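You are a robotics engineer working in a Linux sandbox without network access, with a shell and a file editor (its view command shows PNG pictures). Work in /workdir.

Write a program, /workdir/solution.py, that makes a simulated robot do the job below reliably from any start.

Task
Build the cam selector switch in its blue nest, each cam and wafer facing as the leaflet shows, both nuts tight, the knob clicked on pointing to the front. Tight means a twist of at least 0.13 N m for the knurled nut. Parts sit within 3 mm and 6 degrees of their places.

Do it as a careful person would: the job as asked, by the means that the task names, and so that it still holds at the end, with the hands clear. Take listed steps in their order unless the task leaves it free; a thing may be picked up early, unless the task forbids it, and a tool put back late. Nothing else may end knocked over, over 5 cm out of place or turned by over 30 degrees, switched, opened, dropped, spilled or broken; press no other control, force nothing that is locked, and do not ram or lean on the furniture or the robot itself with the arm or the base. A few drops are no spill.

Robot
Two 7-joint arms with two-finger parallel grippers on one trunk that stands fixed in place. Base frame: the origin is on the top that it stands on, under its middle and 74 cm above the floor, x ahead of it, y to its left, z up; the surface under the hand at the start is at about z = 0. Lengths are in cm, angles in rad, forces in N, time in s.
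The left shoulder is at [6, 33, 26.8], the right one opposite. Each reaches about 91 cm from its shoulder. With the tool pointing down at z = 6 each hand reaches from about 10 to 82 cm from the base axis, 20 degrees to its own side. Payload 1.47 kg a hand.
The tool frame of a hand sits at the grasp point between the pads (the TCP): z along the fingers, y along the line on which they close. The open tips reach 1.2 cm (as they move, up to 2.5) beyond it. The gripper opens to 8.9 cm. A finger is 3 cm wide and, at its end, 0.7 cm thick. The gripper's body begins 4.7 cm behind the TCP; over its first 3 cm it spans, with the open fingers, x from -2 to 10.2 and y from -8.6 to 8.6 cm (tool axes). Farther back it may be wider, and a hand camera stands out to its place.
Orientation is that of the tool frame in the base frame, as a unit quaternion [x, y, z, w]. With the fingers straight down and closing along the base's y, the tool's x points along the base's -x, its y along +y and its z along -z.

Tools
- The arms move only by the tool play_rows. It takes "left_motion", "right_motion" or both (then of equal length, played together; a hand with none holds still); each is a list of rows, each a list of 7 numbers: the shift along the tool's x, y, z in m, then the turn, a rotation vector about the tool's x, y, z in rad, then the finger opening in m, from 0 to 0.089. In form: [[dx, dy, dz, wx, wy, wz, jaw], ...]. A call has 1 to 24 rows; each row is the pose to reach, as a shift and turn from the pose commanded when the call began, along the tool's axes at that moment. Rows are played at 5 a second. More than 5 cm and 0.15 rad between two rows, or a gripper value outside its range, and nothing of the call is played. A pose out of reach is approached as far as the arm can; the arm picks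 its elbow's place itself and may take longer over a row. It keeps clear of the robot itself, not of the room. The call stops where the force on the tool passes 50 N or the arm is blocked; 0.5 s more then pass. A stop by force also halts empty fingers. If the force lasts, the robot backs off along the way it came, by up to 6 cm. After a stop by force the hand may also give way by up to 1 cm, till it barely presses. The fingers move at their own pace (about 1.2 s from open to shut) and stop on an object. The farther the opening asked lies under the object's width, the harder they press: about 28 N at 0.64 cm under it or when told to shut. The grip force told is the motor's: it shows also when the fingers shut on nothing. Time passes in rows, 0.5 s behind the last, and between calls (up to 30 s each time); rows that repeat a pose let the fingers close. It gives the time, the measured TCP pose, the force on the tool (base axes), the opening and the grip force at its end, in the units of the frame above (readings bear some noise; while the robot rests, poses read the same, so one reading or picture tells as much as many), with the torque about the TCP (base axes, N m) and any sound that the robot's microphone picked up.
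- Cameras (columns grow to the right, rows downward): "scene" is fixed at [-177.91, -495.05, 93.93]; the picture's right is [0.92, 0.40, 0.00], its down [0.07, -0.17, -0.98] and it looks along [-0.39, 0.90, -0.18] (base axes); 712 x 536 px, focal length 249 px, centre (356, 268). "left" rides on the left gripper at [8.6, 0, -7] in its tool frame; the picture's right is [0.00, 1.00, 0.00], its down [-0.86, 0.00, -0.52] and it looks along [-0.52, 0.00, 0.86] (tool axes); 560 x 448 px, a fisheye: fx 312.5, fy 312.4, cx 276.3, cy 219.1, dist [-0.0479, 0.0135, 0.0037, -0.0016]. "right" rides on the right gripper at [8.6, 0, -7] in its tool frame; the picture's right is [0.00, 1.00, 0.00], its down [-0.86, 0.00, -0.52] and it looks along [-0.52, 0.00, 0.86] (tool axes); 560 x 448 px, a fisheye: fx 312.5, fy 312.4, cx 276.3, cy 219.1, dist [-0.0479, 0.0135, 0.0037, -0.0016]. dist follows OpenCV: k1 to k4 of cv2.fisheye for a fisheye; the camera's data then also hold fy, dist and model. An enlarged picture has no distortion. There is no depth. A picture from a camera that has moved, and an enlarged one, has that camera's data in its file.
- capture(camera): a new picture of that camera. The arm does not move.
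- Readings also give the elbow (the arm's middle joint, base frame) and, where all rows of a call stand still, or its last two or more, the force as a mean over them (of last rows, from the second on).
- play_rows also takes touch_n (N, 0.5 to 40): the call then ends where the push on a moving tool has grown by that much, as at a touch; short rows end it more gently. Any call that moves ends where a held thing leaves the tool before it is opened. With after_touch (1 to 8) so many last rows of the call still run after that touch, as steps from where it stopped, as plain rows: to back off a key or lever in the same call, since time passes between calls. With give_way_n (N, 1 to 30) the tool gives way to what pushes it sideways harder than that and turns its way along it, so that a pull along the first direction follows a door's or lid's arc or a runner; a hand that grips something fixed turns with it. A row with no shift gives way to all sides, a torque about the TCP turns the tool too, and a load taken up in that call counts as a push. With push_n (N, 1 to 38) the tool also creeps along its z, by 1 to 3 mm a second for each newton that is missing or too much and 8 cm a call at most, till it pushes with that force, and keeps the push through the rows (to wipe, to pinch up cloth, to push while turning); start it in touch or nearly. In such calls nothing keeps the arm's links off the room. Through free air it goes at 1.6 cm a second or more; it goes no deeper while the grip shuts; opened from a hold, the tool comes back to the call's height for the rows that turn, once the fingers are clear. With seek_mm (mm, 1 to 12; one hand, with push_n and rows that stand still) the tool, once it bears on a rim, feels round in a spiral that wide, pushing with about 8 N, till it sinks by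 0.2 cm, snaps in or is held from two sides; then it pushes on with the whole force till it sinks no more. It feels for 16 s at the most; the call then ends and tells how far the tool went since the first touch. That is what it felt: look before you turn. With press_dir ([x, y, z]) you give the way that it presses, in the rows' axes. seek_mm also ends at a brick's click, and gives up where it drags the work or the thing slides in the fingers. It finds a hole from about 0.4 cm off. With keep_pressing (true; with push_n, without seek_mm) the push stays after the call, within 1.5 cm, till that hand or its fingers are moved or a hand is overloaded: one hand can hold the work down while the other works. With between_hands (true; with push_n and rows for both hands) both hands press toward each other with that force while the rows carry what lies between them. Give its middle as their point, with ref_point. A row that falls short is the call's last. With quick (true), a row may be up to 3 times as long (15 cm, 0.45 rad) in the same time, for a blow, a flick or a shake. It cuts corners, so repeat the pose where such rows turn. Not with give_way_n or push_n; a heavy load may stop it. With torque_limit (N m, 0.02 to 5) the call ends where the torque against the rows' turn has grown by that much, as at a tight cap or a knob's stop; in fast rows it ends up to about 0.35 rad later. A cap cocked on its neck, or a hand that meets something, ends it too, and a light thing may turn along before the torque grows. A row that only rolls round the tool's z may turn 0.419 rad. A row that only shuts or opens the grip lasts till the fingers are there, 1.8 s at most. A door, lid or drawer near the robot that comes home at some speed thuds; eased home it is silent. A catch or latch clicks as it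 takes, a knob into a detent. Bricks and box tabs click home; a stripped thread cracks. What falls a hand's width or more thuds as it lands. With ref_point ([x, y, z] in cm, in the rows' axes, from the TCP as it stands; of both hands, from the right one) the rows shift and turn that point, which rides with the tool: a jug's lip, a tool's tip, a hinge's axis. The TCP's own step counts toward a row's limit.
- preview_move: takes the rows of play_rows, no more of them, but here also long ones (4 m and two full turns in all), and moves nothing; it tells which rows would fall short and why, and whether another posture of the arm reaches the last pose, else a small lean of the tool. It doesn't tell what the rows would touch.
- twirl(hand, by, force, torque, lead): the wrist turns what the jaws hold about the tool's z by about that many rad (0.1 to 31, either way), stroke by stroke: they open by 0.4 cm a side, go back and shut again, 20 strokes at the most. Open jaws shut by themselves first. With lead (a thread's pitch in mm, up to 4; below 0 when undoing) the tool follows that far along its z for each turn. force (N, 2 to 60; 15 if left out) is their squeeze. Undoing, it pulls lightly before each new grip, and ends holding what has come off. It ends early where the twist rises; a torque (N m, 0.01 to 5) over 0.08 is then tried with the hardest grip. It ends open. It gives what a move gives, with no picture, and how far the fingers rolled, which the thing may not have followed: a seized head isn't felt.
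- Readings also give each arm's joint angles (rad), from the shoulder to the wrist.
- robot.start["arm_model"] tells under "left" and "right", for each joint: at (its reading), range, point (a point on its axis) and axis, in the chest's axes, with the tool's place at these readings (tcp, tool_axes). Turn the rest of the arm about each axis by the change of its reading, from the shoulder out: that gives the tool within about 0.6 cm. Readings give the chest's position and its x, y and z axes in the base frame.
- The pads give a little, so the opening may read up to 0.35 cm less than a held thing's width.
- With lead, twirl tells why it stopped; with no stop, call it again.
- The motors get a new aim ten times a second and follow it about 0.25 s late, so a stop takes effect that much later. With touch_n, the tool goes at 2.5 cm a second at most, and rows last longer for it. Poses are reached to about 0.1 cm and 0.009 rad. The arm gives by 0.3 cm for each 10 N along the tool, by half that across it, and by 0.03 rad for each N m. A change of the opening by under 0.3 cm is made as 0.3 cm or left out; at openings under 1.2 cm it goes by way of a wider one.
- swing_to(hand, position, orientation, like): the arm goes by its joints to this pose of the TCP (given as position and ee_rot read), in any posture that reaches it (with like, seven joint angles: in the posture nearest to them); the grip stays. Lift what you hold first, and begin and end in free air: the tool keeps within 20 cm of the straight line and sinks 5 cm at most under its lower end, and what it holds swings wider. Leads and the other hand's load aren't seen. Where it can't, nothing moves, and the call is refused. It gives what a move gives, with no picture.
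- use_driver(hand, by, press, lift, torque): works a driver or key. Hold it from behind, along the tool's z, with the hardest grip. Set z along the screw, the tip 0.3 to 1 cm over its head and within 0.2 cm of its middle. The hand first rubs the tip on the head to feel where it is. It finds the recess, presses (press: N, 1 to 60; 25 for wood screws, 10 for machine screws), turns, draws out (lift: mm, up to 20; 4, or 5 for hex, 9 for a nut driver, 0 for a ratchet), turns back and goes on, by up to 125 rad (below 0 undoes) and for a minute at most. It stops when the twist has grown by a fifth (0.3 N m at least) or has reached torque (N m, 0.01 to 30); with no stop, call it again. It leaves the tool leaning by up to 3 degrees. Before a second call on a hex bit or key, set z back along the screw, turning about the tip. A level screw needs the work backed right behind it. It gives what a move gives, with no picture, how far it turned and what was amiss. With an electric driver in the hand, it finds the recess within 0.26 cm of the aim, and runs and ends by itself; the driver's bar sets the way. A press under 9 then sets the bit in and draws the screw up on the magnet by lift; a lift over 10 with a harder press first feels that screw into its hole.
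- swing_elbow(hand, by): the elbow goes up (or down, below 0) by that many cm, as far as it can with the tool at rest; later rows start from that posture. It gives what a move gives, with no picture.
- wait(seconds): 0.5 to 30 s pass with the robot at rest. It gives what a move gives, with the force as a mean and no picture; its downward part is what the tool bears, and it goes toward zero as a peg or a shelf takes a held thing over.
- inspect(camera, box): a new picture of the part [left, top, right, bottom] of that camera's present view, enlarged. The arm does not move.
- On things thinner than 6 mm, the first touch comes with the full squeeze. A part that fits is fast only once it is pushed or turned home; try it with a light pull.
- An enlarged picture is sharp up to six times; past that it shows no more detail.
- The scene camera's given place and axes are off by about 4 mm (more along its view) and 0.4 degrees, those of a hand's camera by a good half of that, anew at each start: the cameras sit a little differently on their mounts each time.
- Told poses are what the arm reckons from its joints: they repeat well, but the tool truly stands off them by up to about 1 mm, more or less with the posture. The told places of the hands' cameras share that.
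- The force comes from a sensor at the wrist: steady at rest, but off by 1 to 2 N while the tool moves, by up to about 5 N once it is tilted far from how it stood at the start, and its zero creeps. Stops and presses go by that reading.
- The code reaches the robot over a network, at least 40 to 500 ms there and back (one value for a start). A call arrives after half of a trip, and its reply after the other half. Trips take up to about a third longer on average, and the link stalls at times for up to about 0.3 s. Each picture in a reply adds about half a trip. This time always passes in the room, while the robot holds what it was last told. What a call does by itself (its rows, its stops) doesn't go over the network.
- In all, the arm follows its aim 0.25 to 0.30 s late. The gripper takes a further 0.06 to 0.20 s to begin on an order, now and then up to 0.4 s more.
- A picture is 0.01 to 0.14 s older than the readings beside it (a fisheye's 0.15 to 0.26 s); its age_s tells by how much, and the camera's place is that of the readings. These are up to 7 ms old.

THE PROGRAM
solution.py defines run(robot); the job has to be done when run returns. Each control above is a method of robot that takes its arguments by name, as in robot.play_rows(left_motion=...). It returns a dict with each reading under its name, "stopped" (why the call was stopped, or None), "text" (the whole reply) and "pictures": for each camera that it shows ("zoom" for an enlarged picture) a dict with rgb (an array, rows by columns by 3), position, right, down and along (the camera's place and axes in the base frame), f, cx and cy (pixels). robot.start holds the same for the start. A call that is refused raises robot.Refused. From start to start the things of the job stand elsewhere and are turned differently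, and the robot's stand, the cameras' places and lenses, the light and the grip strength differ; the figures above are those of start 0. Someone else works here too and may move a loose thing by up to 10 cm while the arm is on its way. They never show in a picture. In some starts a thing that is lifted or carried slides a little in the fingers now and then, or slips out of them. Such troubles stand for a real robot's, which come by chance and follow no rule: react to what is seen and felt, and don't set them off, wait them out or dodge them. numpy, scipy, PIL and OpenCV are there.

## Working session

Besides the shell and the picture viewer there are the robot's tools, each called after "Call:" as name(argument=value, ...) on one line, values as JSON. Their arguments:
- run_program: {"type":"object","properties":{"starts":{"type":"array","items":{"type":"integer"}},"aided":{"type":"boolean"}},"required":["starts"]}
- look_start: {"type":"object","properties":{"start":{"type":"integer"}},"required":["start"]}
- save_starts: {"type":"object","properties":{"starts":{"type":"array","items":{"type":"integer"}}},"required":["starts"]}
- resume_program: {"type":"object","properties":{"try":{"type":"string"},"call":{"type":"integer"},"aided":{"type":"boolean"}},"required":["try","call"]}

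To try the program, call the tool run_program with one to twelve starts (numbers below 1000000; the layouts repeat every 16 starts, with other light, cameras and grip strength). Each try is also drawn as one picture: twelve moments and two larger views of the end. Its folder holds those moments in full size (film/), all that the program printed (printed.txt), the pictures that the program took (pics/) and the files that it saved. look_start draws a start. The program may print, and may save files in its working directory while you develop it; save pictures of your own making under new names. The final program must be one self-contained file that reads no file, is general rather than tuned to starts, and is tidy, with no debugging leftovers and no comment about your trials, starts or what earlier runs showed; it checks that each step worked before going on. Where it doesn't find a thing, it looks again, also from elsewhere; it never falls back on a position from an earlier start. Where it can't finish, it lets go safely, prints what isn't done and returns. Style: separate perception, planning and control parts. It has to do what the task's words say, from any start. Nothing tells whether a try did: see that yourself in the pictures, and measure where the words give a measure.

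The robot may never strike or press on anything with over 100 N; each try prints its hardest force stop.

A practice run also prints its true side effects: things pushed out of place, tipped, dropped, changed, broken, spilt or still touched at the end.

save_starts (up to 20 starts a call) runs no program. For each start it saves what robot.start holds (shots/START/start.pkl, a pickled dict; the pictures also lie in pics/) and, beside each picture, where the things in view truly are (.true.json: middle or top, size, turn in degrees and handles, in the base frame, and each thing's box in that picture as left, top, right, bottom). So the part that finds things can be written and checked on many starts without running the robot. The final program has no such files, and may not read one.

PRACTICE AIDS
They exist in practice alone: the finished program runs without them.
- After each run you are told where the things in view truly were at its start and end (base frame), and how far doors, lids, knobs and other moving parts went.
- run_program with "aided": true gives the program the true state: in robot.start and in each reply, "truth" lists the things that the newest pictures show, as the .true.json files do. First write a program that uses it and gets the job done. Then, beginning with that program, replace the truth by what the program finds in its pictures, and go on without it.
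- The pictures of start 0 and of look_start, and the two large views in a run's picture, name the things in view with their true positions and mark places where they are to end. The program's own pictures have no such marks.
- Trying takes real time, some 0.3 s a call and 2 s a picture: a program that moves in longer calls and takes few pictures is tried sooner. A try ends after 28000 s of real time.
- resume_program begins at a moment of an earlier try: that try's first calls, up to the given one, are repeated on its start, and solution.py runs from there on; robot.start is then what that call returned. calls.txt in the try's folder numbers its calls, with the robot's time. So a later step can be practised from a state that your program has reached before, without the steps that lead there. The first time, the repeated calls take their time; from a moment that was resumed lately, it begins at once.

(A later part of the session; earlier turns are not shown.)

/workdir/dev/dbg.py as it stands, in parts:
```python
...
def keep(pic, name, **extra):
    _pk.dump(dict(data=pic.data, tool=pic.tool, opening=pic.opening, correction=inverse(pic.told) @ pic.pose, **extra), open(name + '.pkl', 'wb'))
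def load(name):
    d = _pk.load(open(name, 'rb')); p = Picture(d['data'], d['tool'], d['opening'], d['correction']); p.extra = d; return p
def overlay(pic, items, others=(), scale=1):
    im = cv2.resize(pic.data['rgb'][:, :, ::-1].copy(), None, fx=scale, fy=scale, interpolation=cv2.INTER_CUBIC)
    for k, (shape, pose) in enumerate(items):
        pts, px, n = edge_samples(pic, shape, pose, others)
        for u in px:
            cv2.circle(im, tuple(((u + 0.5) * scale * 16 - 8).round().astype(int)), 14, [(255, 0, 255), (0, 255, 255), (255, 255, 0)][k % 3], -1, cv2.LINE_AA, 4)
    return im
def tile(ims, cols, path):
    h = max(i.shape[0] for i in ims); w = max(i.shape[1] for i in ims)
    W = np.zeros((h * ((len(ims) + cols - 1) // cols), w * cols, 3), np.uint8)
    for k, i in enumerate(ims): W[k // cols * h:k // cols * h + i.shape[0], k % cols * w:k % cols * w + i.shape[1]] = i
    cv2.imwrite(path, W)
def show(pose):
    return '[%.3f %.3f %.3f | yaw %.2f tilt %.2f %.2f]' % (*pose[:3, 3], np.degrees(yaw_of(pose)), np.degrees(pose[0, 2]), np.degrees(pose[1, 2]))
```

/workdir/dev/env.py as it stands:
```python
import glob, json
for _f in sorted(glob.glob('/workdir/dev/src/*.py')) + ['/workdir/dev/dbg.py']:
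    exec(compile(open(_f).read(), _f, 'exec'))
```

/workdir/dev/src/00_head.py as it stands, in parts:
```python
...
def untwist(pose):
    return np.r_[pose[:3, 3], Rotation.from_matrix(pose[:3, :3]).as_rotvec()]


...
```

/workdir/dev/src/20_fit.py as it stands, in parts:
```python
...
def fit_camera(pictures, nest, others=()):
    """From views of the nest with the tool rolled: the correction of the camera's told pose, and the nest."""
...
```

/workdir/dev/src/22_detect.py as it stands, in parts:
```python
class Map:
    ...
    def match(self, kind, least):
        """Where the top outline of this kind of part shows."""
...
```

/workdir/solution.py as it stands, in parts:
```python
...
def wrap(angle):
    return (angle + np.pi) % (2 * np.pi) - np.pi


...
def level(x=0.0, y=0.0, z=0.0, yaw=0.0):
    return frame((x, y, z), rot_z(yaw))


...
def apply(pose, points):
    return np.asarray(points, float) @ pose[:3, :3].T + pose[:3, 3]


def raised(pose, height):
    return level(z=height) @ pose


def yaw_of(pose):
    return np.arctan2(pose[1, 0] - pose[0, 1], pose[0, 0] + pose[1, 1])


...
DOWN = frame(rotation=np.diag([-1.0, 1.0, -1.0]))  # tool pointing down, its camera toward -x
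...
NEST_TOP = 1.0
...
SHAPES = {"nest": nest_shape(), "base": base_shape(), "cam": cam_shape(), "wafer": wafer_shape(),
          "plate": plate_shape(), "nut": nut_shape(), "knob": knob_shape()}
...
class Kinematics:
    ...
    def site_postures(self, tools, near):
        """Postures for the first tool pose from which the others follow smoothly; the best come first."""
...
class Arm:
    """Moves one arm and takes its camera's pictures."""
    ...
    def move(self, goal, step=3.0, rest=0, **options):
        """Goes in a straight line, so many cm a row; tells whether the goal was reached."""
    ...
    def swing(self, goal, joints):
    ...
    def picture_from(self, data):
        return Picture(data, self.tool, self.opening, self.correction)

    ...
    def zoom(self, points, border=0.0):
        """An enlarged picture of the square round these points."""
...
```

View /tmp/m1.png

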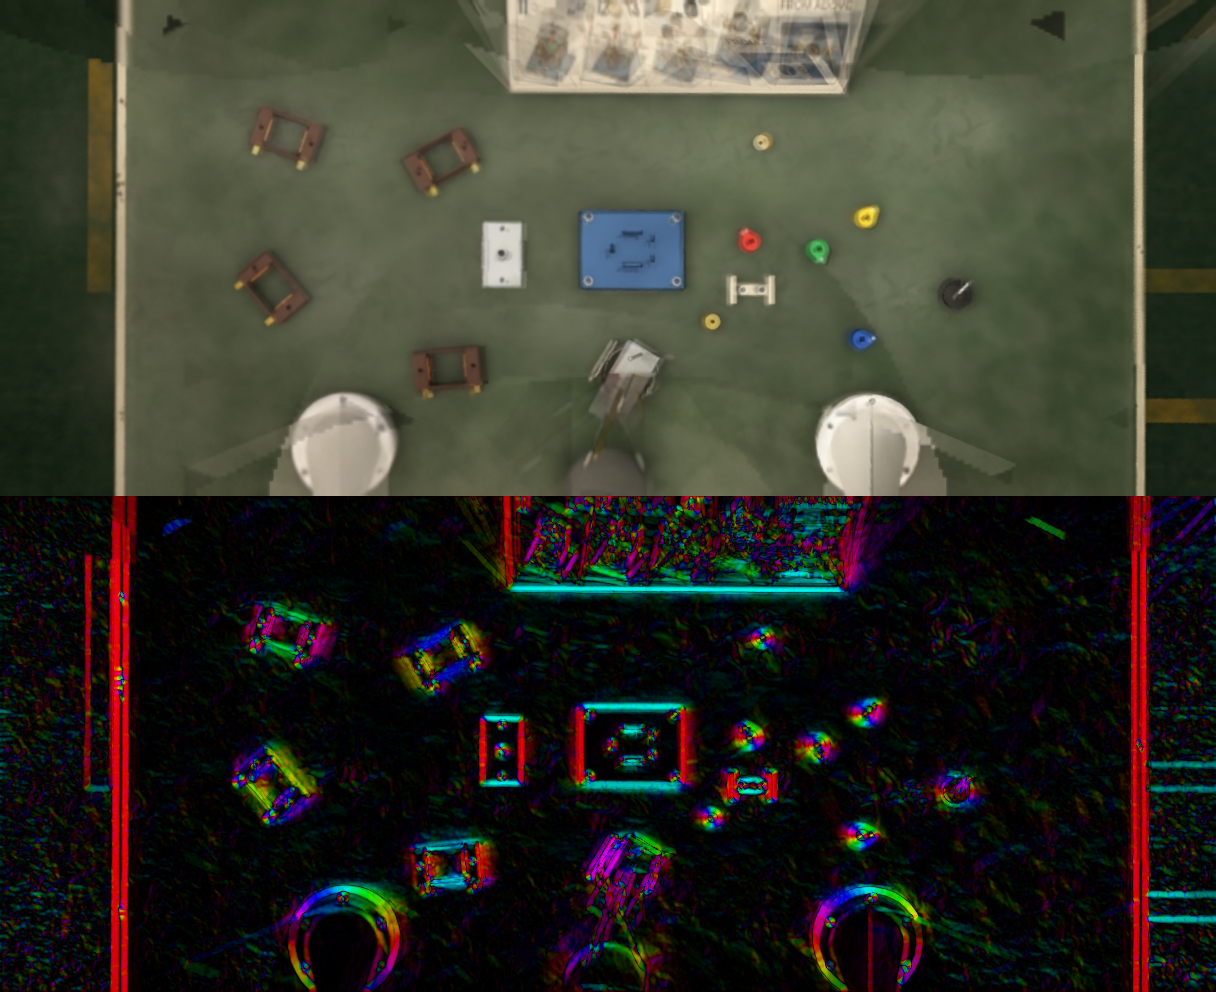

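```bash
cd /workdir; cat > dev/exp1.py <<'E'
LOG = open('log.txt', 'w')
def log(*a): print(*a, file=LOG, flush=True)
def goto(arm, tools):
    for c, q in arm.kinematics.site_postures(tools, arm.joints):
        if arm.swing(tools[0], q):
            return True
    log('cannot go', arm.hand, tools[0][:3,3]); return False
def over(x, y, z, yaw):
    "tool pose with the camera over x,y"
    return level(x, y, z, yaw) @ level(8.6) @ DOWN
def run(robot):
    arms = {h: Arm(robot, h) for h in ('left', 'right')}
    truth = {}
    def note(r):
        for t in r.get('truth', {}).get('things', []) if isinstance(r.get('truth'), dict) else r.get('truth', []): truth[(t['name'], tuple(t['centre']))] = t
    pics = []
    for h, a in arms.items(): pics.append(a.picture_from(a.lens)); keep(pics[-1], 'sv_%s_start' % h)
    note(robot.start)
    def park(a):
        s = 1 if a.hand == 'left' else -1
        if a.tool[2, 3] < 22: a.move(raised(a.aim, 22 - a.tool[2, 3]))
        goto(a, [level(18, 60 * s, 30, np.pi + s * 1.1) @ DOWN])
    for a in arms.values():
        if a.tool[2, 3] < 29: a.move(raised(a.aim, 30 - a.tool[2, 3]))
        park(a)
    for h, a in arms.items():
        s = 1 if h == 'left' else -1
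        for k, (x, y, yaw) in enumerate([(38, 47, np.pi), (24, 47, np.pi-0.5), (24, 10, np.pi), (38, 16, 0.1)]):
            if goto(a, [level(x, y * s, 31, yaw * s) @ DOWN]):
                a.move(a.aim)
                r = robot.capture(camera=h); note(r)
                pics.append(a.picture_from(r['pictures'][h])); keep(pics[-1], 'sv_%s_%d' % (h, k))
        park(a)
    _pk.dump(list(truth.values()), open('truth.pkl', 'wb'))
    nest = Map(pics, NEST_TOP, BENCH).match('nest', 0.3)[0][1]
    if abs(wrap(yaw_of(nest) + np.pi / 2)) > np.pi / 2: nest = nest @ level(yaw=np.pi)
    log('nest', show(nest))
    base = [t for t in truth.values() if 'thermo' in t['name']][0]
    B = level(*base['centre'][:2], 0, np.radians(base['yaw'])) @ level(0, -0.5)
    for h, a in arms.items():
        out = np.arctan2(*(nest[:2, 3] - a.kinematics.shoulder[:2])[::-1]) + np.pi
        tool = level(*nest[:2, 3], 17, out) @ DOWN
        goto(a, [tool]); q = a.joints.copy()
        for k, roll in enumerate((-2.0, 0, 2.0)):
            a.swing(tool @ level(yaw=roll), q + np.r_[np.zeros(6), roll * a.kinematics.senses[6]])
            a.move(a.aim); log(h, a.joints, show(a.tool @ DOWN))
            keep(a.zoom(apply(nest, SHAPES['nest'].corners), 0.8), 'cal_%s_%d' % (h, k), guess=nest)
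        if (B[1, 3] > 0) == (h == 'left'):
            out = np.arctan2(*(B[:2, 3] - a.kinematics.shoulder[:2])[::-1]) + np.pi
            for k, tool in enumerate([over(*B[:2, 3], 17, out + 1.2), level(*B[:2, 3], 17, out) @ DOWN, level(*B[:2, 3], 17, out - 1.4) @ DOWN]):
                if goto(a, [tool]):
                    a.move(a.aim)
                    keep(a.zoom(apply(B, SHAPES['base'].corners), 2.0), 'base_%s_%d' % (h, k), guess=B)
        park(a)
E
cat dev/src/*.py dev/dbg.py dev/exp1.py > solution.py
```

```text
(no output)
```

Call:
run_program(starts=[0,2], aided=true)

```text
start 0: the program ran to its end; ended at 98 s after 61 calls; force stops 0; side effects: none; picture: runs/009_start0/film.png
truly, at the start (base frame, cm): oven thermostat middle [14.8, -2.4, 5.1], turned -31.0 degrees; red switch cam middle [31.9, -17.7, 0.5], turned 26.0 degrees; contact wafer middle [15.1, 20.1, 0.5], turned -85.0 degrees; yellow switch cam middle [35.0, -32.6, 0.5], turned -46.0 degrees; contact wafer middle [41.6, 20.5, 0.5], turned -60.0 degrees; blue switch cam middle [19.3, -32.1, 0.5], turned -85.0 degrees; contact wafer middle [25.4, 42.2, 0.5], turned -139.0 degrees; green switch cam middle [30.4, -26.4, 0.5], turned -168.0 degrees; contact wafer middle [44.8, 40.4, 0.5], turned -109.0 degrees; selector front plate middle [29.9, 13.3, 0.7], turned 180.0 degrees; knurled nut middle [21.5, -13.0, 0.6], turned -128.0 degrees; knurled nut middle [44.2, -19.5, 0.6], turned -96.0 degrees; selector knob middle [25.1, -43.4, 1.0], turned 48.0 degrees; selector switch leaflet middle [60.2, -8.8, 13.3], turned -90.0 degrees
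truly, at the end (base frame, cm): oven thermostat middle [14.8, -2.4, 5.1], turned -31.0 degrees; red switch cam middle [31.9, -17.7, 0.5], turned 26.0 degrees; contact wafer middle [15.1, 20.1, 0.5], turned -85.0 degrees; yellow switch cam middle [35.0, -32.6, 0.5], turned -46.0 degrees; contact wafer middle [41.6, 20.5, 0.5], turned -60.0 degrees; blue switch cam middle [19.3, -32.1, 0.5], turned -85.0 degrees; contact wafer middle [25.4, 42.2, 0.5], turned -139.0 degrees; green switch cam middle [30.4, -26.4, 0.5], turned -168.0 degrees; contact wafer middle [44.8, 40.4, 0.5], turned -109.0 degrees; selector front plate middle [29.9, 13.3, 0.7], turned 180.0 degrees; knurled nut middle [21.5, -13.0, 0.6], turned -128.0 degrees; knurled nut middle [44.2, -19.5, 0.6], turned -96.0 degrees; selector knob middle [25.1, -43.4, 1.0], turned 48.0 degrees

start 2: the program ran to its end; ended at 113 s after 62 calls; force stops 0; side effects: none; picture: runs/009_start2/film.png
truly, at the start (base frame, cm): oven thermostat middle [30.6, -2.1, 5.1], turned 80.0 degrees; red switch cam middle [15.1, -32.4, 0.5], turned -84.0 degrees; contact wafer middle [13.4, 4.2, 0.5], turned -171.0 degrees; yellow switch cam middle [37.8, -41.4, 0.5], turned 5.0 degrees; contact wafer middle [32.7, 11.6, 0.5], turned -115.0 degrees; blue switch cam middle [16.9, -38.4, 0.5], turned -56.0 degrees; contact wafer middle [18.8, 19.9, 0.5], turned -107.0 degrees; green switch cam middle [19.8, -44.0, 0.5], turned -82.0 degrees; contact wafer middle [51.3, 22.1, 0.5], turned -49.0 degrees; selector front plate middle [14.4, -17.0, 0.7], turned -105.0 degrees; knurled nut middle [42.7, -26.8, 0.6], turned -58.0 degrees; knurled nut middle [35.9, -33.7, 0.6], turned -64.0 degrees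; selector knob middle [18.3, -62.0, 1.0], turned 64.0 degrees; selector switch leaflet middle [60.1, -24.7, 13.3], turned -92.0 degrees
truly, at the end (base frame, cm): oven thermostat middle [30.6, -2.1, 5.1], turned 80.0 degrees; red switch cam middle [15.1, -32.4, 0.5], turned -84.0 degrees; contact wafer middle [13.4, 4.2, 0.5], turned -171.0 degrees; yellow switch cam middle [37.8, -41.4, 0.5], turned 5.0 degrees; contact wafer middle [32.7, 11.6, 0.5], turned -115.0 degrees; blue switch cam middle [16.9, -38.4, 0.5], turned -56.0 degrees; contact wafer middle [18.8, 19.9, 0.5], turned -107.0 degrees; green switch cam middle [19.8, -44.0, 0.5], turned -82.0 degrees; contact wafer middle [51.3, 22.1, 0.5], turned -49.0 degrees; selector front plate middle [14.4, -17.0, 0.7], turned -105.0 degrees; knurled nut middle [42.7, -26.8, 0.6], turned -58.0 degrees; knurled nut middle [35.9, -33.7, 0.6], turned -64.0 degrees; selector knob middle [18.3, -62.0, 1.0], turned 64.0 degrees
```

```bash
cd /workdir; ls runs; cat runs/009*/log.txt runs/010*/log.txt
```

```text
002_start0
003_start0
004_start0
005_start0
006_start0
007_start0
008_start0
009_start0
009_start2
nest [30.625 -3.125 0.000 | yaw -90.44 tilt 0.00 0.00]
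left [ 0.81  -0.037  0.162  2.258  0.005  0.918  1.995] [30.650 -3.150 16.950 | yaw -121.18 tilt -0.10 -0.06]
left [ 0.815 -0.037  0.157  2.258  0.007  0.918 -0.003] [30.620 -3.170 17.000 | yaw 124.31 tilt -0.05 0.15]
left [ 0.822 -0.037  0.148  2.258  0.01   0.916 -2.009] [30.670 -3.150 16.970 | yaw 9.76 tilt 0.10 0.12]
right [ 0.634 -0.208  0.243  2.431  0.061  0.911 -2.049] [30.610 -3.100 17.000 | yaw -14.93 tilt -0.13 -0.10]
right [ 0.585 -0.209  0.288  2.431  0.075  0.913 -0.059] [30.620 -3.130 16.980 | yaw -129.43 tilt 0.00 0.00]
right [ 0.539 -0.213  0.333  2.433  0.087  0.911  1.93 ] [30.590 -3.120 16.960 | yaw 115.99 tilt -0.06 -0.10]
nest [30.500 -18.125 0.000 | yaw -90.44 tilt 0.00 0.00]
left [ 0.963  0.377  0.185  1.726 -0.075  1.044  2.047] [30.520 -18.130 17.020 | yaw -129.95 tilt 0.06 0.15]
left [ 0.935  0.384  0.218  1.719 -0.094  1.052  0.065] [30.510 -18.140 16.970 | yaw 115.73 tilt -0.06 -0.10]
left [ 0.932  0.38   0.223  1.724 -0.096  1.047 -1.934] [30.540 -18.110 17.030 | yaw 1.26 tilt -0.11 -0.00]
right [ 0.569 -0.586 -0.021  2.74  -0.016  0.986 -1.984] [30.500 -18.090 17.040 | yaw -34.19 tilt -0.14 -0.08]
right [ 0.546 -0.583  0.     2.738 -0.002  0.986  0.005] [30.530 -18.100 17.020 | yaw -148.90 tilt -0.03 0.11]
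right [ 0.534 -0.585  0.01   2.742  0.009  0.983  1.995] [30.510 -18.090 16.980 | yaw 96.65 tilt -0.08 -0.09]cat: 'runs/010*/log.txt': No such file or directory
```

```bash
cd /workdir; cat > /tmp/c.py <<'E'
exec(open('/workdir/dev/env.py').read())
import time
ims=[]
for run,h in (('009_start0','left'),('009_start0','right'),('009_start2','left'),('009_start2','right')):
    pics=[load(f'runs/{run}/cal_{h}_{k}.pkl') for k in range(3)]
    t=time.time(); C,fit=fit_camera(pics,pics[0].extra['guess'])
    print(run,h,untwist(C)*[1,1,1,57.3,57.3,57.3],show(fit.pose),'%.2f'%fit.share,fit.deviations*[1,1,1,57.3,57.3,57.3,1,1,57.3],'%.1f'%(time.time()-t))
    if run=='009_start2' and h=='right':
        ims+=[overlay(p,[(SHAPES['nest'],fit.pose)]) for p in pics]
        for k in range(3):
            p=load(f'runs/{run}/base_{h}_{k}.pkl'); p.pose=p.told@C
            ims.append(overlay(p,[(SHAPES['base'],p.extra['guess'])]))
tile(ims,3,'/tmp/m1.png')
E
python3 /tmp/c.py
```

```text
009_start0 left [ 0.083 -0.207  0.17   0.205 -0.069 -0.062] [30.552 -3.105 0.000 | yaw -90.21 tilt 0.00 0.00] 0.87 [0.103 0.097 0.025 0.215 0.25  0.317 0.008 0.008 0.354] 0.1
009_start0 right [ 0.162 -0.23   0.01  -0.03   0.102  0.028] [30.530 -2.949 0.000 | yaw -90.06 tilt 0.00 0.00] 0.83 [0.099 0.097 0.024 0.213 0.243 0.314 0.008 0.007 0.35 ] 0.1
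009_start2 left [ 0.12  -0.109  0.176 -0.176  0.085  0.026] [30.351 -17.994 0.000 | yaw -90.01 tilt 0.00 0.00] 0.78 [0.099 0.094 0.023 0.209 0.245 0.314 0.008 0.007 0.35 ] 0.1
009_start2 right [ 0.021 -0.343  0.313  0.067  0.076  0.043] [30.541 -18.024 0.000 | yaw -89.97 tilt 0.00 0.00] 0.85 [0.099 0.093 0.022 0.207 0.246 0.315 0.007 0.007 0.349] 0.1
```

View /tmp/m1.png

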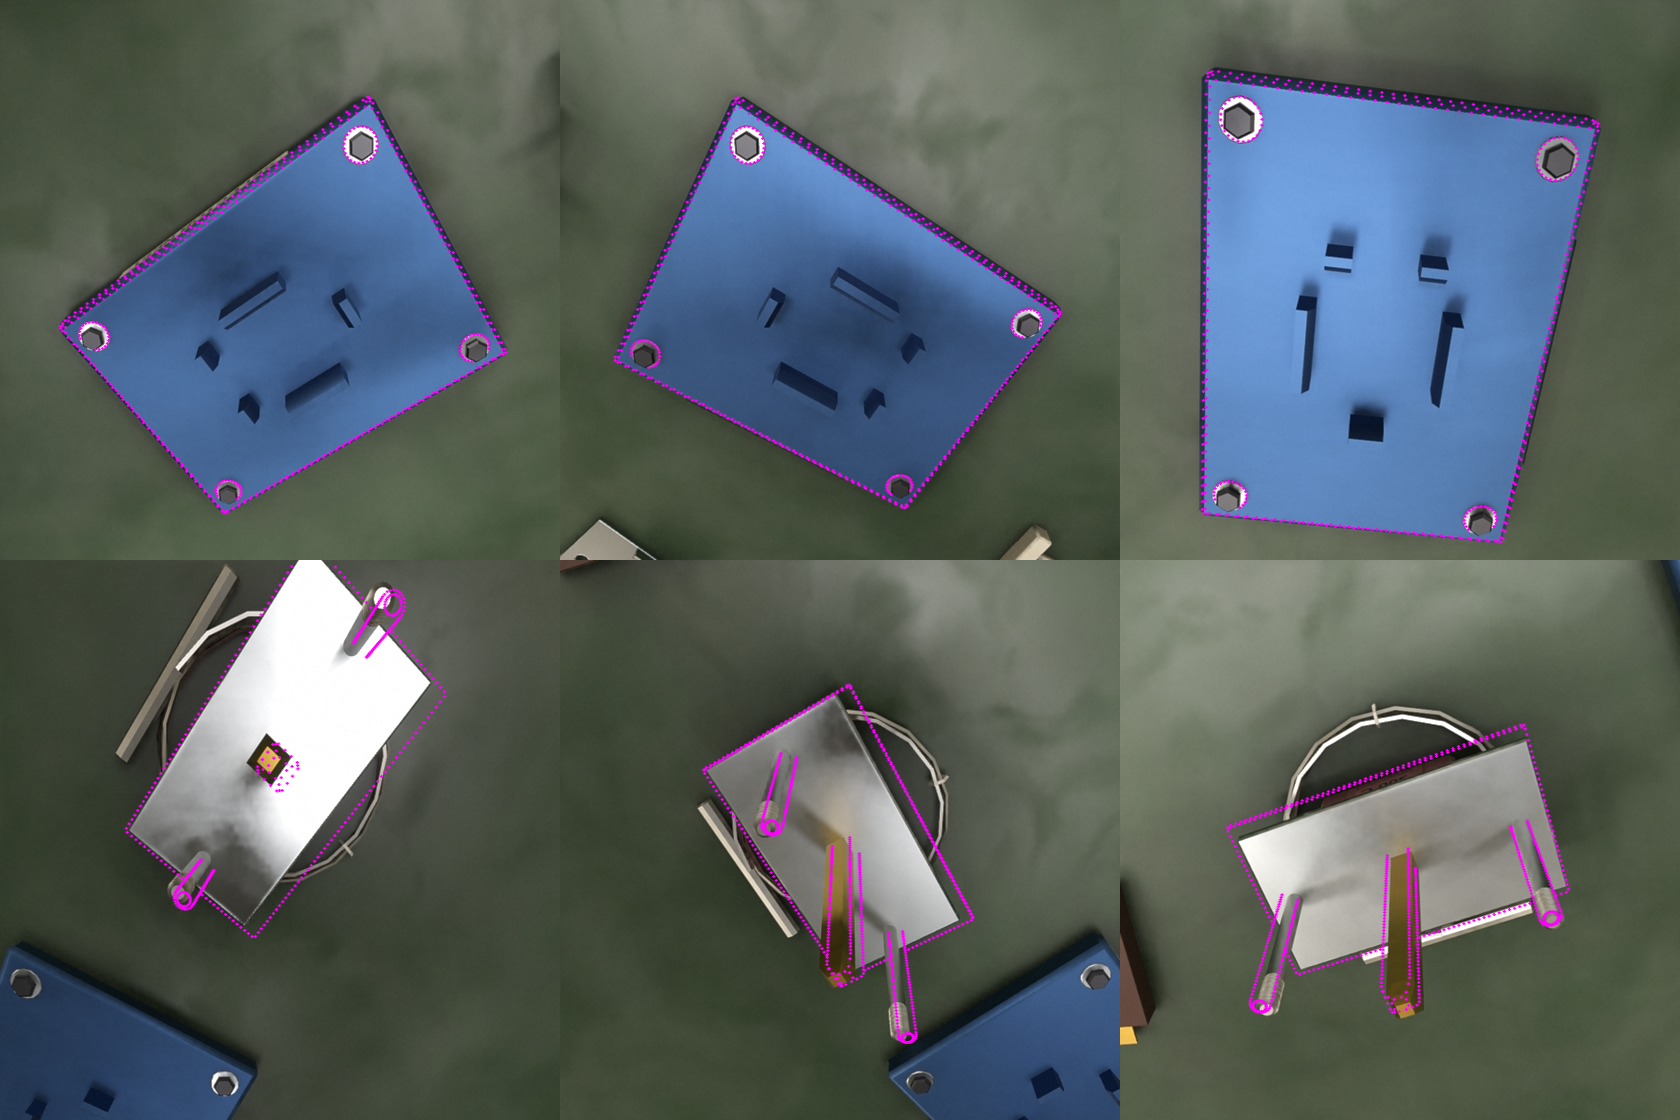

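```bash
cd /workdir; ls; ls dev dev/src runs; wc -l dev/src/*.py dev/*.py; cat dev/src/00_head.py dev/src/10_shapes.py
```

```text
dev
pics
runs
shots
solution.py
start0
dev:
dbg.py
env.py
exp1.py
kin0.py
lib0.py
mont.py
rect.py
src

dev/src:
00_head.py
10_shapes.py
20_fit.py
22_detect.py
30_kin.py
40_arm.py

runs:
002_start0
003_start0
004_start0
005_start0
006_start0
007_start0
008_start0
009_start0
009_start2
   84 dev/src/00_head.py
  192 dev/src/10_shapes.py
  161 dev/src/20_fit.py
   75 dev/src/22_detect.py
   91 dev/src/30_kin.py
   93 dev/src/40_arm.py
   20 dev/dbg.py
    3 dev/env.py
   54 dev/exp1.py
   36 dev/kin0.py
   55 dev/lib0.py
   15 dev/mont.py
   20 dev/rect.py
  899 total
"""Builds the cam selector switch in its nest with two arms and their hand cameras.

Lengths are in cm and angles in rad. A pose is a 4 x 4 matrix in the base frame.
The file has five parts: geometry, shapes, perception, planning and control.
"""
import itertools
from dataclasses import dataclass, field

import cv2
import numpy as np
from scipy import fft, ndimage
from scipy.spatial import ConvexHull
from scipy.spatial.transform import Rotation

# ======================================================================================
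# Geometry
# ======================================================================================


def wrap(angle):
    return (angle + np.pi) % (2 * np.pi) - np.pi


def rot_z(angle):
    c, s, o = np.cos(angle), np.sin(angle), np.zeros(np.shape(angle))
    return np.stack([c, -s, o, s, c, o, o, o, o + 1], -1).reshape(o.shape + (3, 3))


def rot_y(angle):
    c, s, o = np.cos(angle), np.sin(angle), np.zeros(np.shape(angle))
    return np.stack([c, o, s, o, o + 1, o, -s, o, c], -1).reshape(o.shape + (3, 3))


def frame(position=(0, 0, 0), rotation=np.eye(3)):
    pose = np.eye(4)
    pose[:3, :3], pose[:3, 3] = rotation, position
    return pose


def level(x=0.0, y=0.0, z=0.0, yaw=0.0):
    return frame((x, y, z), rot_z(yaw))


def twist(six):
    """The pose given by a shift and a rotation vector."""
    return frame(six[:3], Rotation.from_rotvec(six[3:]).as_matrix())


def untwist(pose):
    return np.r_[pose[:3, 3], Rotation.from_matrix(pose[:3, :3]).as_rotvec()]


def inverse(pose):
    return frame(-pose[:3, :3].T @ pose[:3, 3], pose[:3, :3].T)


def apply(pose, points):
    return np.asarray(points, float) @ pose[:3, :3].T + pose[:3, 3]


def raised(pose, height):
    return level(z=height) @ pose


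def yaw_of(pose):
    return np.arctan2(pose[1, 0] - pose[0, 1], pose[0, 0] + pose[1, 1])


def tilt_of(pose):
    return np.arccos(np.clip(pose[2, 2], -1, 1))


def apart(a, b):
    """Level distance between two poses."""
    return np.linalg.norm(a[:2, 3] - b[:2, 3])


def unit(vectors):
    return vectors / np.maximum(np.linalg.norm(vectors, axis=-1, keepdims=True), 1e-9)


DOWN = frame(rotation=np.diag([-1.0, 1.0, -1.0]))  # tool pointing down, its camera toward -x


# ======================================================================================
# Shapes: the parts, the furniture and the gripper as convex solids and drawn outlines
# ======================================================================================


class Solid:
    """A convex body with its edges and the faces that meet in them."""

    def __init__(self, corners):
        corners = np.asarray(corners, float)
        hull = ConvexHull(corners)
        self.corners = corners[hull.vertices]
        self.planes = np.unique(hull.equations.round(6), axis=0)
        edges = [(*corners[np.delete(hull.simplices[i], k)], hull.equations[i, :3], hull.equations[j, :3])
                 for i, others in enumerate(hull.neighbors) for k, j in enumerate(others)
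                 if i < j and hull.equations[i, :3] @ hull.equations[j, :3] < 0.9999]
        self.edges = np.array(edges)

    def distance(self, points):
        """A lower bound of the distance; below 0 inside."""
        return (points @ self.planes[:, :3].T + self.planes[:, 3]).max(-1)

    def hides(self, points, eye, margin):
        """Whether the body, grown by the margin, stands between the points and the eye."""
        outside = points @ self.planes[:, :3].T + self.planes[:, 3] - margin
        rate = (eye - points) @ self.planes[:, :3].T
        rate = np.where(np.abs(rate) < 1e-9, 1e-9, rate)
        crossing = -outside / rate
        enters = np.where(rate < 0, crossing, 0).max(1)
        leaves = np.where(rate > 0, crossing, 1).min(1)
        return np.maximum(enters, 0) < np.minimum(leaves, 1)


def rectangle(x0, x1, y0, y1):
    return np.array([(x0, y0), (x1, y0), (x1, y1), (x0, y1)], float)


def circle(radius, x=0.0, y=0.0, sides=24):
    angles = np.arange(sides) * 2 * np.pi / sides
    return np.c_[x + radius * np.cos(angles), y + radius * np.sin(angles)]


def at_height(outline, z):
    return np.c_[outline, np.full(len(outline), z)]


def loft(*sections):
    return Solid(np.vstack([at_height(outline, z) for outline, z in sections]))


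def prism(outline, z0, z1):
    return loft((outline, z0), (outline, z1))


def box(x0, x1, y0, y1, z0, z1):
    return prism(rectangle(x0, x1, y0, y1), z0, z1)


def square(half):
    return rectangle(-half, half, -half, half)


class Shape:
    """A rigid thing: solids, marks on its upper faces, and bulk whose edges are not matched."""

    def __init__(self, solids, marks=(), bulk=(), spacing=0.15):
        self.solids = list(solids) + list(bulk)
        self.corners = np.vstack([solid.corners for solid in self.solids])
        self.low, self.high = self.corners.min(0), self.corners.max(0)
        self.radius = np.linalg.norm(self.corners[:, :2], axis=1).max()
        up = np.array([0, 0, 1.0])
        samples = [self._sample([(a, b, up, up) for a, b in zip(mark, np.roll(mark, -1, 0))], spacing)
                   for mark in marks]
        for solid in solids:
            own = self._sample(solid.edges, spacing)
            for other in self.solids:
                if other is not solid:
                    own = own[other.distance(own[:, 0]) > 0.02]
            samples.append(own)
        samples = np.concatenate(samples) if samples else np.zeros((0, 4, 3))
        self.points, self.tangents, self.faces = samples[:, 0], samples[:, 1], samples[:, 2:]
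        bend = (self.faces[:, 0] * self.faces[:, 1]).sum(1)
        self.drawn = (bend < 0.75) | (bend > 0.99999)

    @staticmethod
    def _sample(edges, spacing):
        samples = []
        for a, b, first, second in edges:
            count = max(1, round(np.linalg.norm(b - a) / spacing))
            samples += [(a + (b - a) * (k + 0.5) / count, unit(b - a), first, second) for k in range(count)]
        return np.array(samples)

    def distance(self, points):
        return np.min([solid.distance(points) for solid in self.solids], axis=0)

    def hides(self, points, eye, margin):
        return np.any([solid.hides(points, eye, margin) for solid in self.solids], axis=0)

    def seen_from(self, eye):
        """Which edge samples show from a point given in the shape's own frame."""
        facing = (self.faces * unit(eye - self.points)[:, None]).sum(2) > 0
        shown = np.flatnonzero((facing[:, 0] != facing[:, 1]) | (facing.all(1) & self.drawn))
        return shown[~self.hides(self.points[shown], eye, -0.01)]


# Each part's frame lies under its axis, on its lowest face. In the finished switch x runs
# along the line of the studs to the viewer's right, and -y is the front.
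STUD_X = 3.3
LAYER = 1.1
NEST_TOP = 1.0
DECK_TOP = 3.0
STUD_TOP = 8.6
SHAFT_TOP = 10.2
PLATE_THICKNESS = 0.25
SIDES = (-1, 1)


def nest_shape():
    bolts = [(5.5 * i, 4.0 * j) for i in SIDES for j in SIDES]
    slab = rectangle(-6.4, 6.4, -4.9, 4.9)
    top = rectangle(-6.3, 6.3, -4.8, 4.8)
    walls = [box(-2.9, 2.7, -2.2, 2.2, NEST_TOP, NEST_TOP + 1.2)]
    heads = [prism(circle(0.4, x, y, 12), NEST_TOP + 0.1, NEST_TOP + 0.45) for x, y in bolts]
    return Shape([loft((slab, 0), (slab, NEST_TOP - 0.1), (top, NEST_TOP))],
                 [at_height(circle(0.52, x, y), NEST_TOP + 0.08) for x, y in bolts], walls + heads, 0.3)


def base_shape():
    deck = box(-4.1, 4.1, -2.4, 2.4, DECK_TOP - 0.2, DECK_TOP)
    shaft = loft((square(0.3), DECK_TOP), (square(0.3), SHAFT_TOP - 0.3), (square(0.15), SHAFT_TOP))
    studs = [loft((circle(0.23, i * STUD_X), DECK_TOP), (circle(0.23, i * STUD_X), STUD_TOP - 0.1),
                  (circle(0.15, i * STUD_X), STUD_TOP)) for i in SIDES]
    return Shape([deck, shaft, *studs], bulk=[box(-2.2, 2.2, -1.7, 1.7, 0, DECK_TOP - 0.25)])


def cam_shape():
    """The lobe points along x."""
    lobe = np.array([(0.5, -0.95), (1.755, -0.3), (1.85, 0), (1.755, 0.3), (0.5, 0.95)])
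    return Shape([prism(circle(1.15), 0, LAYER), prism(lobe, 0, LAYER)],
                 [at_height(square(0.335), LAYER), at_height(circle(0.2, 1.42, sides=12), LAYER)], spacing=0.08)


def wafer_shape():
    """The tabs point along -y."""
    ends = [box(i * 2.4, i * 4.1, -2.42, 2.42, 0, LAYER) for i in SIDES]
    bars = [box(-2.4, 2.4, j * 2.05, j * 2.42, 0, LAYER) for j in SIDES]
    tabs = [box(i * 2.6, i * 3.25, -3.4, -2.42, 0.5, 0.58) for i in SIDES]
    springs = [box(i * 2.2, i * 2.4, -1.45, 1.45, 0.2, 0.95) for i in SIDES]
    return Shape(ends + bars + tabs, [at_height(circle(0.3, i * STUD_X, sides=16), LAYER) for i in SIDES], springs)


def plate_shape():
    sheet = box(-4.1, 4.1, -2.42, 2.42, 0, PLATE_THICKNESS)
    lips = [box(-2.0, 2.0, j * 2.27, j * 2.42, PLATE_THICKNESS, 0.75) for j in SIDES]
    holes = [at_height(circle(0.31, i * STUD_X, sides=16), PLATE_THICKNESS) for i in SIDES]
    return Shape([sheet, prism(circle(0.68), PLATE_THICKNESS, 1.5), *lips], holes + [at_height(circle(0.46), 1.5)])


def nut_shape():
    return Shape([prism(circle(0.97), 0, 1.1)], [at_height(circle(0.28, sides=16), 1.1)], spacing=0.08)


def knob_shape():
    """The pointer lies along -y."""
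    return Shape([prism(circle(1.75, sides=36), 0, 2.0)], [at_height(rectangle(-0.125, 0.125, -1.7, -0.2), 2.0)],
                 spacing=0.1)


SHAPES = {"nest": nest_shape(), "base": base_shape(), "cam": cam_shape(), "wafer": wafer_shape(),
          "plate": plate_shape(), "nut": nut_shape(), "knob": knob_shape()}

CAMERA_MOUNT = frame((8.6, 0, -7), np.array([[0, -0.855, -0.518], [1, 0, 0], [0, -0.518, 0.855]]))


def tip_reach(opening):
    """How far the finger tips stand beyond the TCP; they move on a 5.5 cm link."""
    return np.sqrt(5.5 ** 2 - (opening / 2 - 0.9) ** 2) - 3.0


def finger_boxes(opening):
    """The fingers and their links in the tool frame, each as x0, x1, y0, y1, z0, z1."""
    y, z = opening / 2, tip_reach(opening)
    half = [(1.5, y, y + 0.7, z - 4.3, z), (1.0, y, y + 1.35, z - 4.3, z - 1.05),
            (1.0, y, y + 1.7, z - 5.2, z - 3.9), (0.8, y + 0.5, y + 4.3, z - 8.0, z - 5.2)]
    return [(-x, x, j * y0, j * y1, z0, z1) for x, y0, y1, z0, z1 in half for j in SIDES]


def gripper_shape(opening):
    """What of the gripper its camera can see."""
    return Shape([], bulk=[box(*b) for b in finger_boxes(opening) + [(-2.2, 2.2, -5.2, 5.2, -12, -4.6)]])
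```

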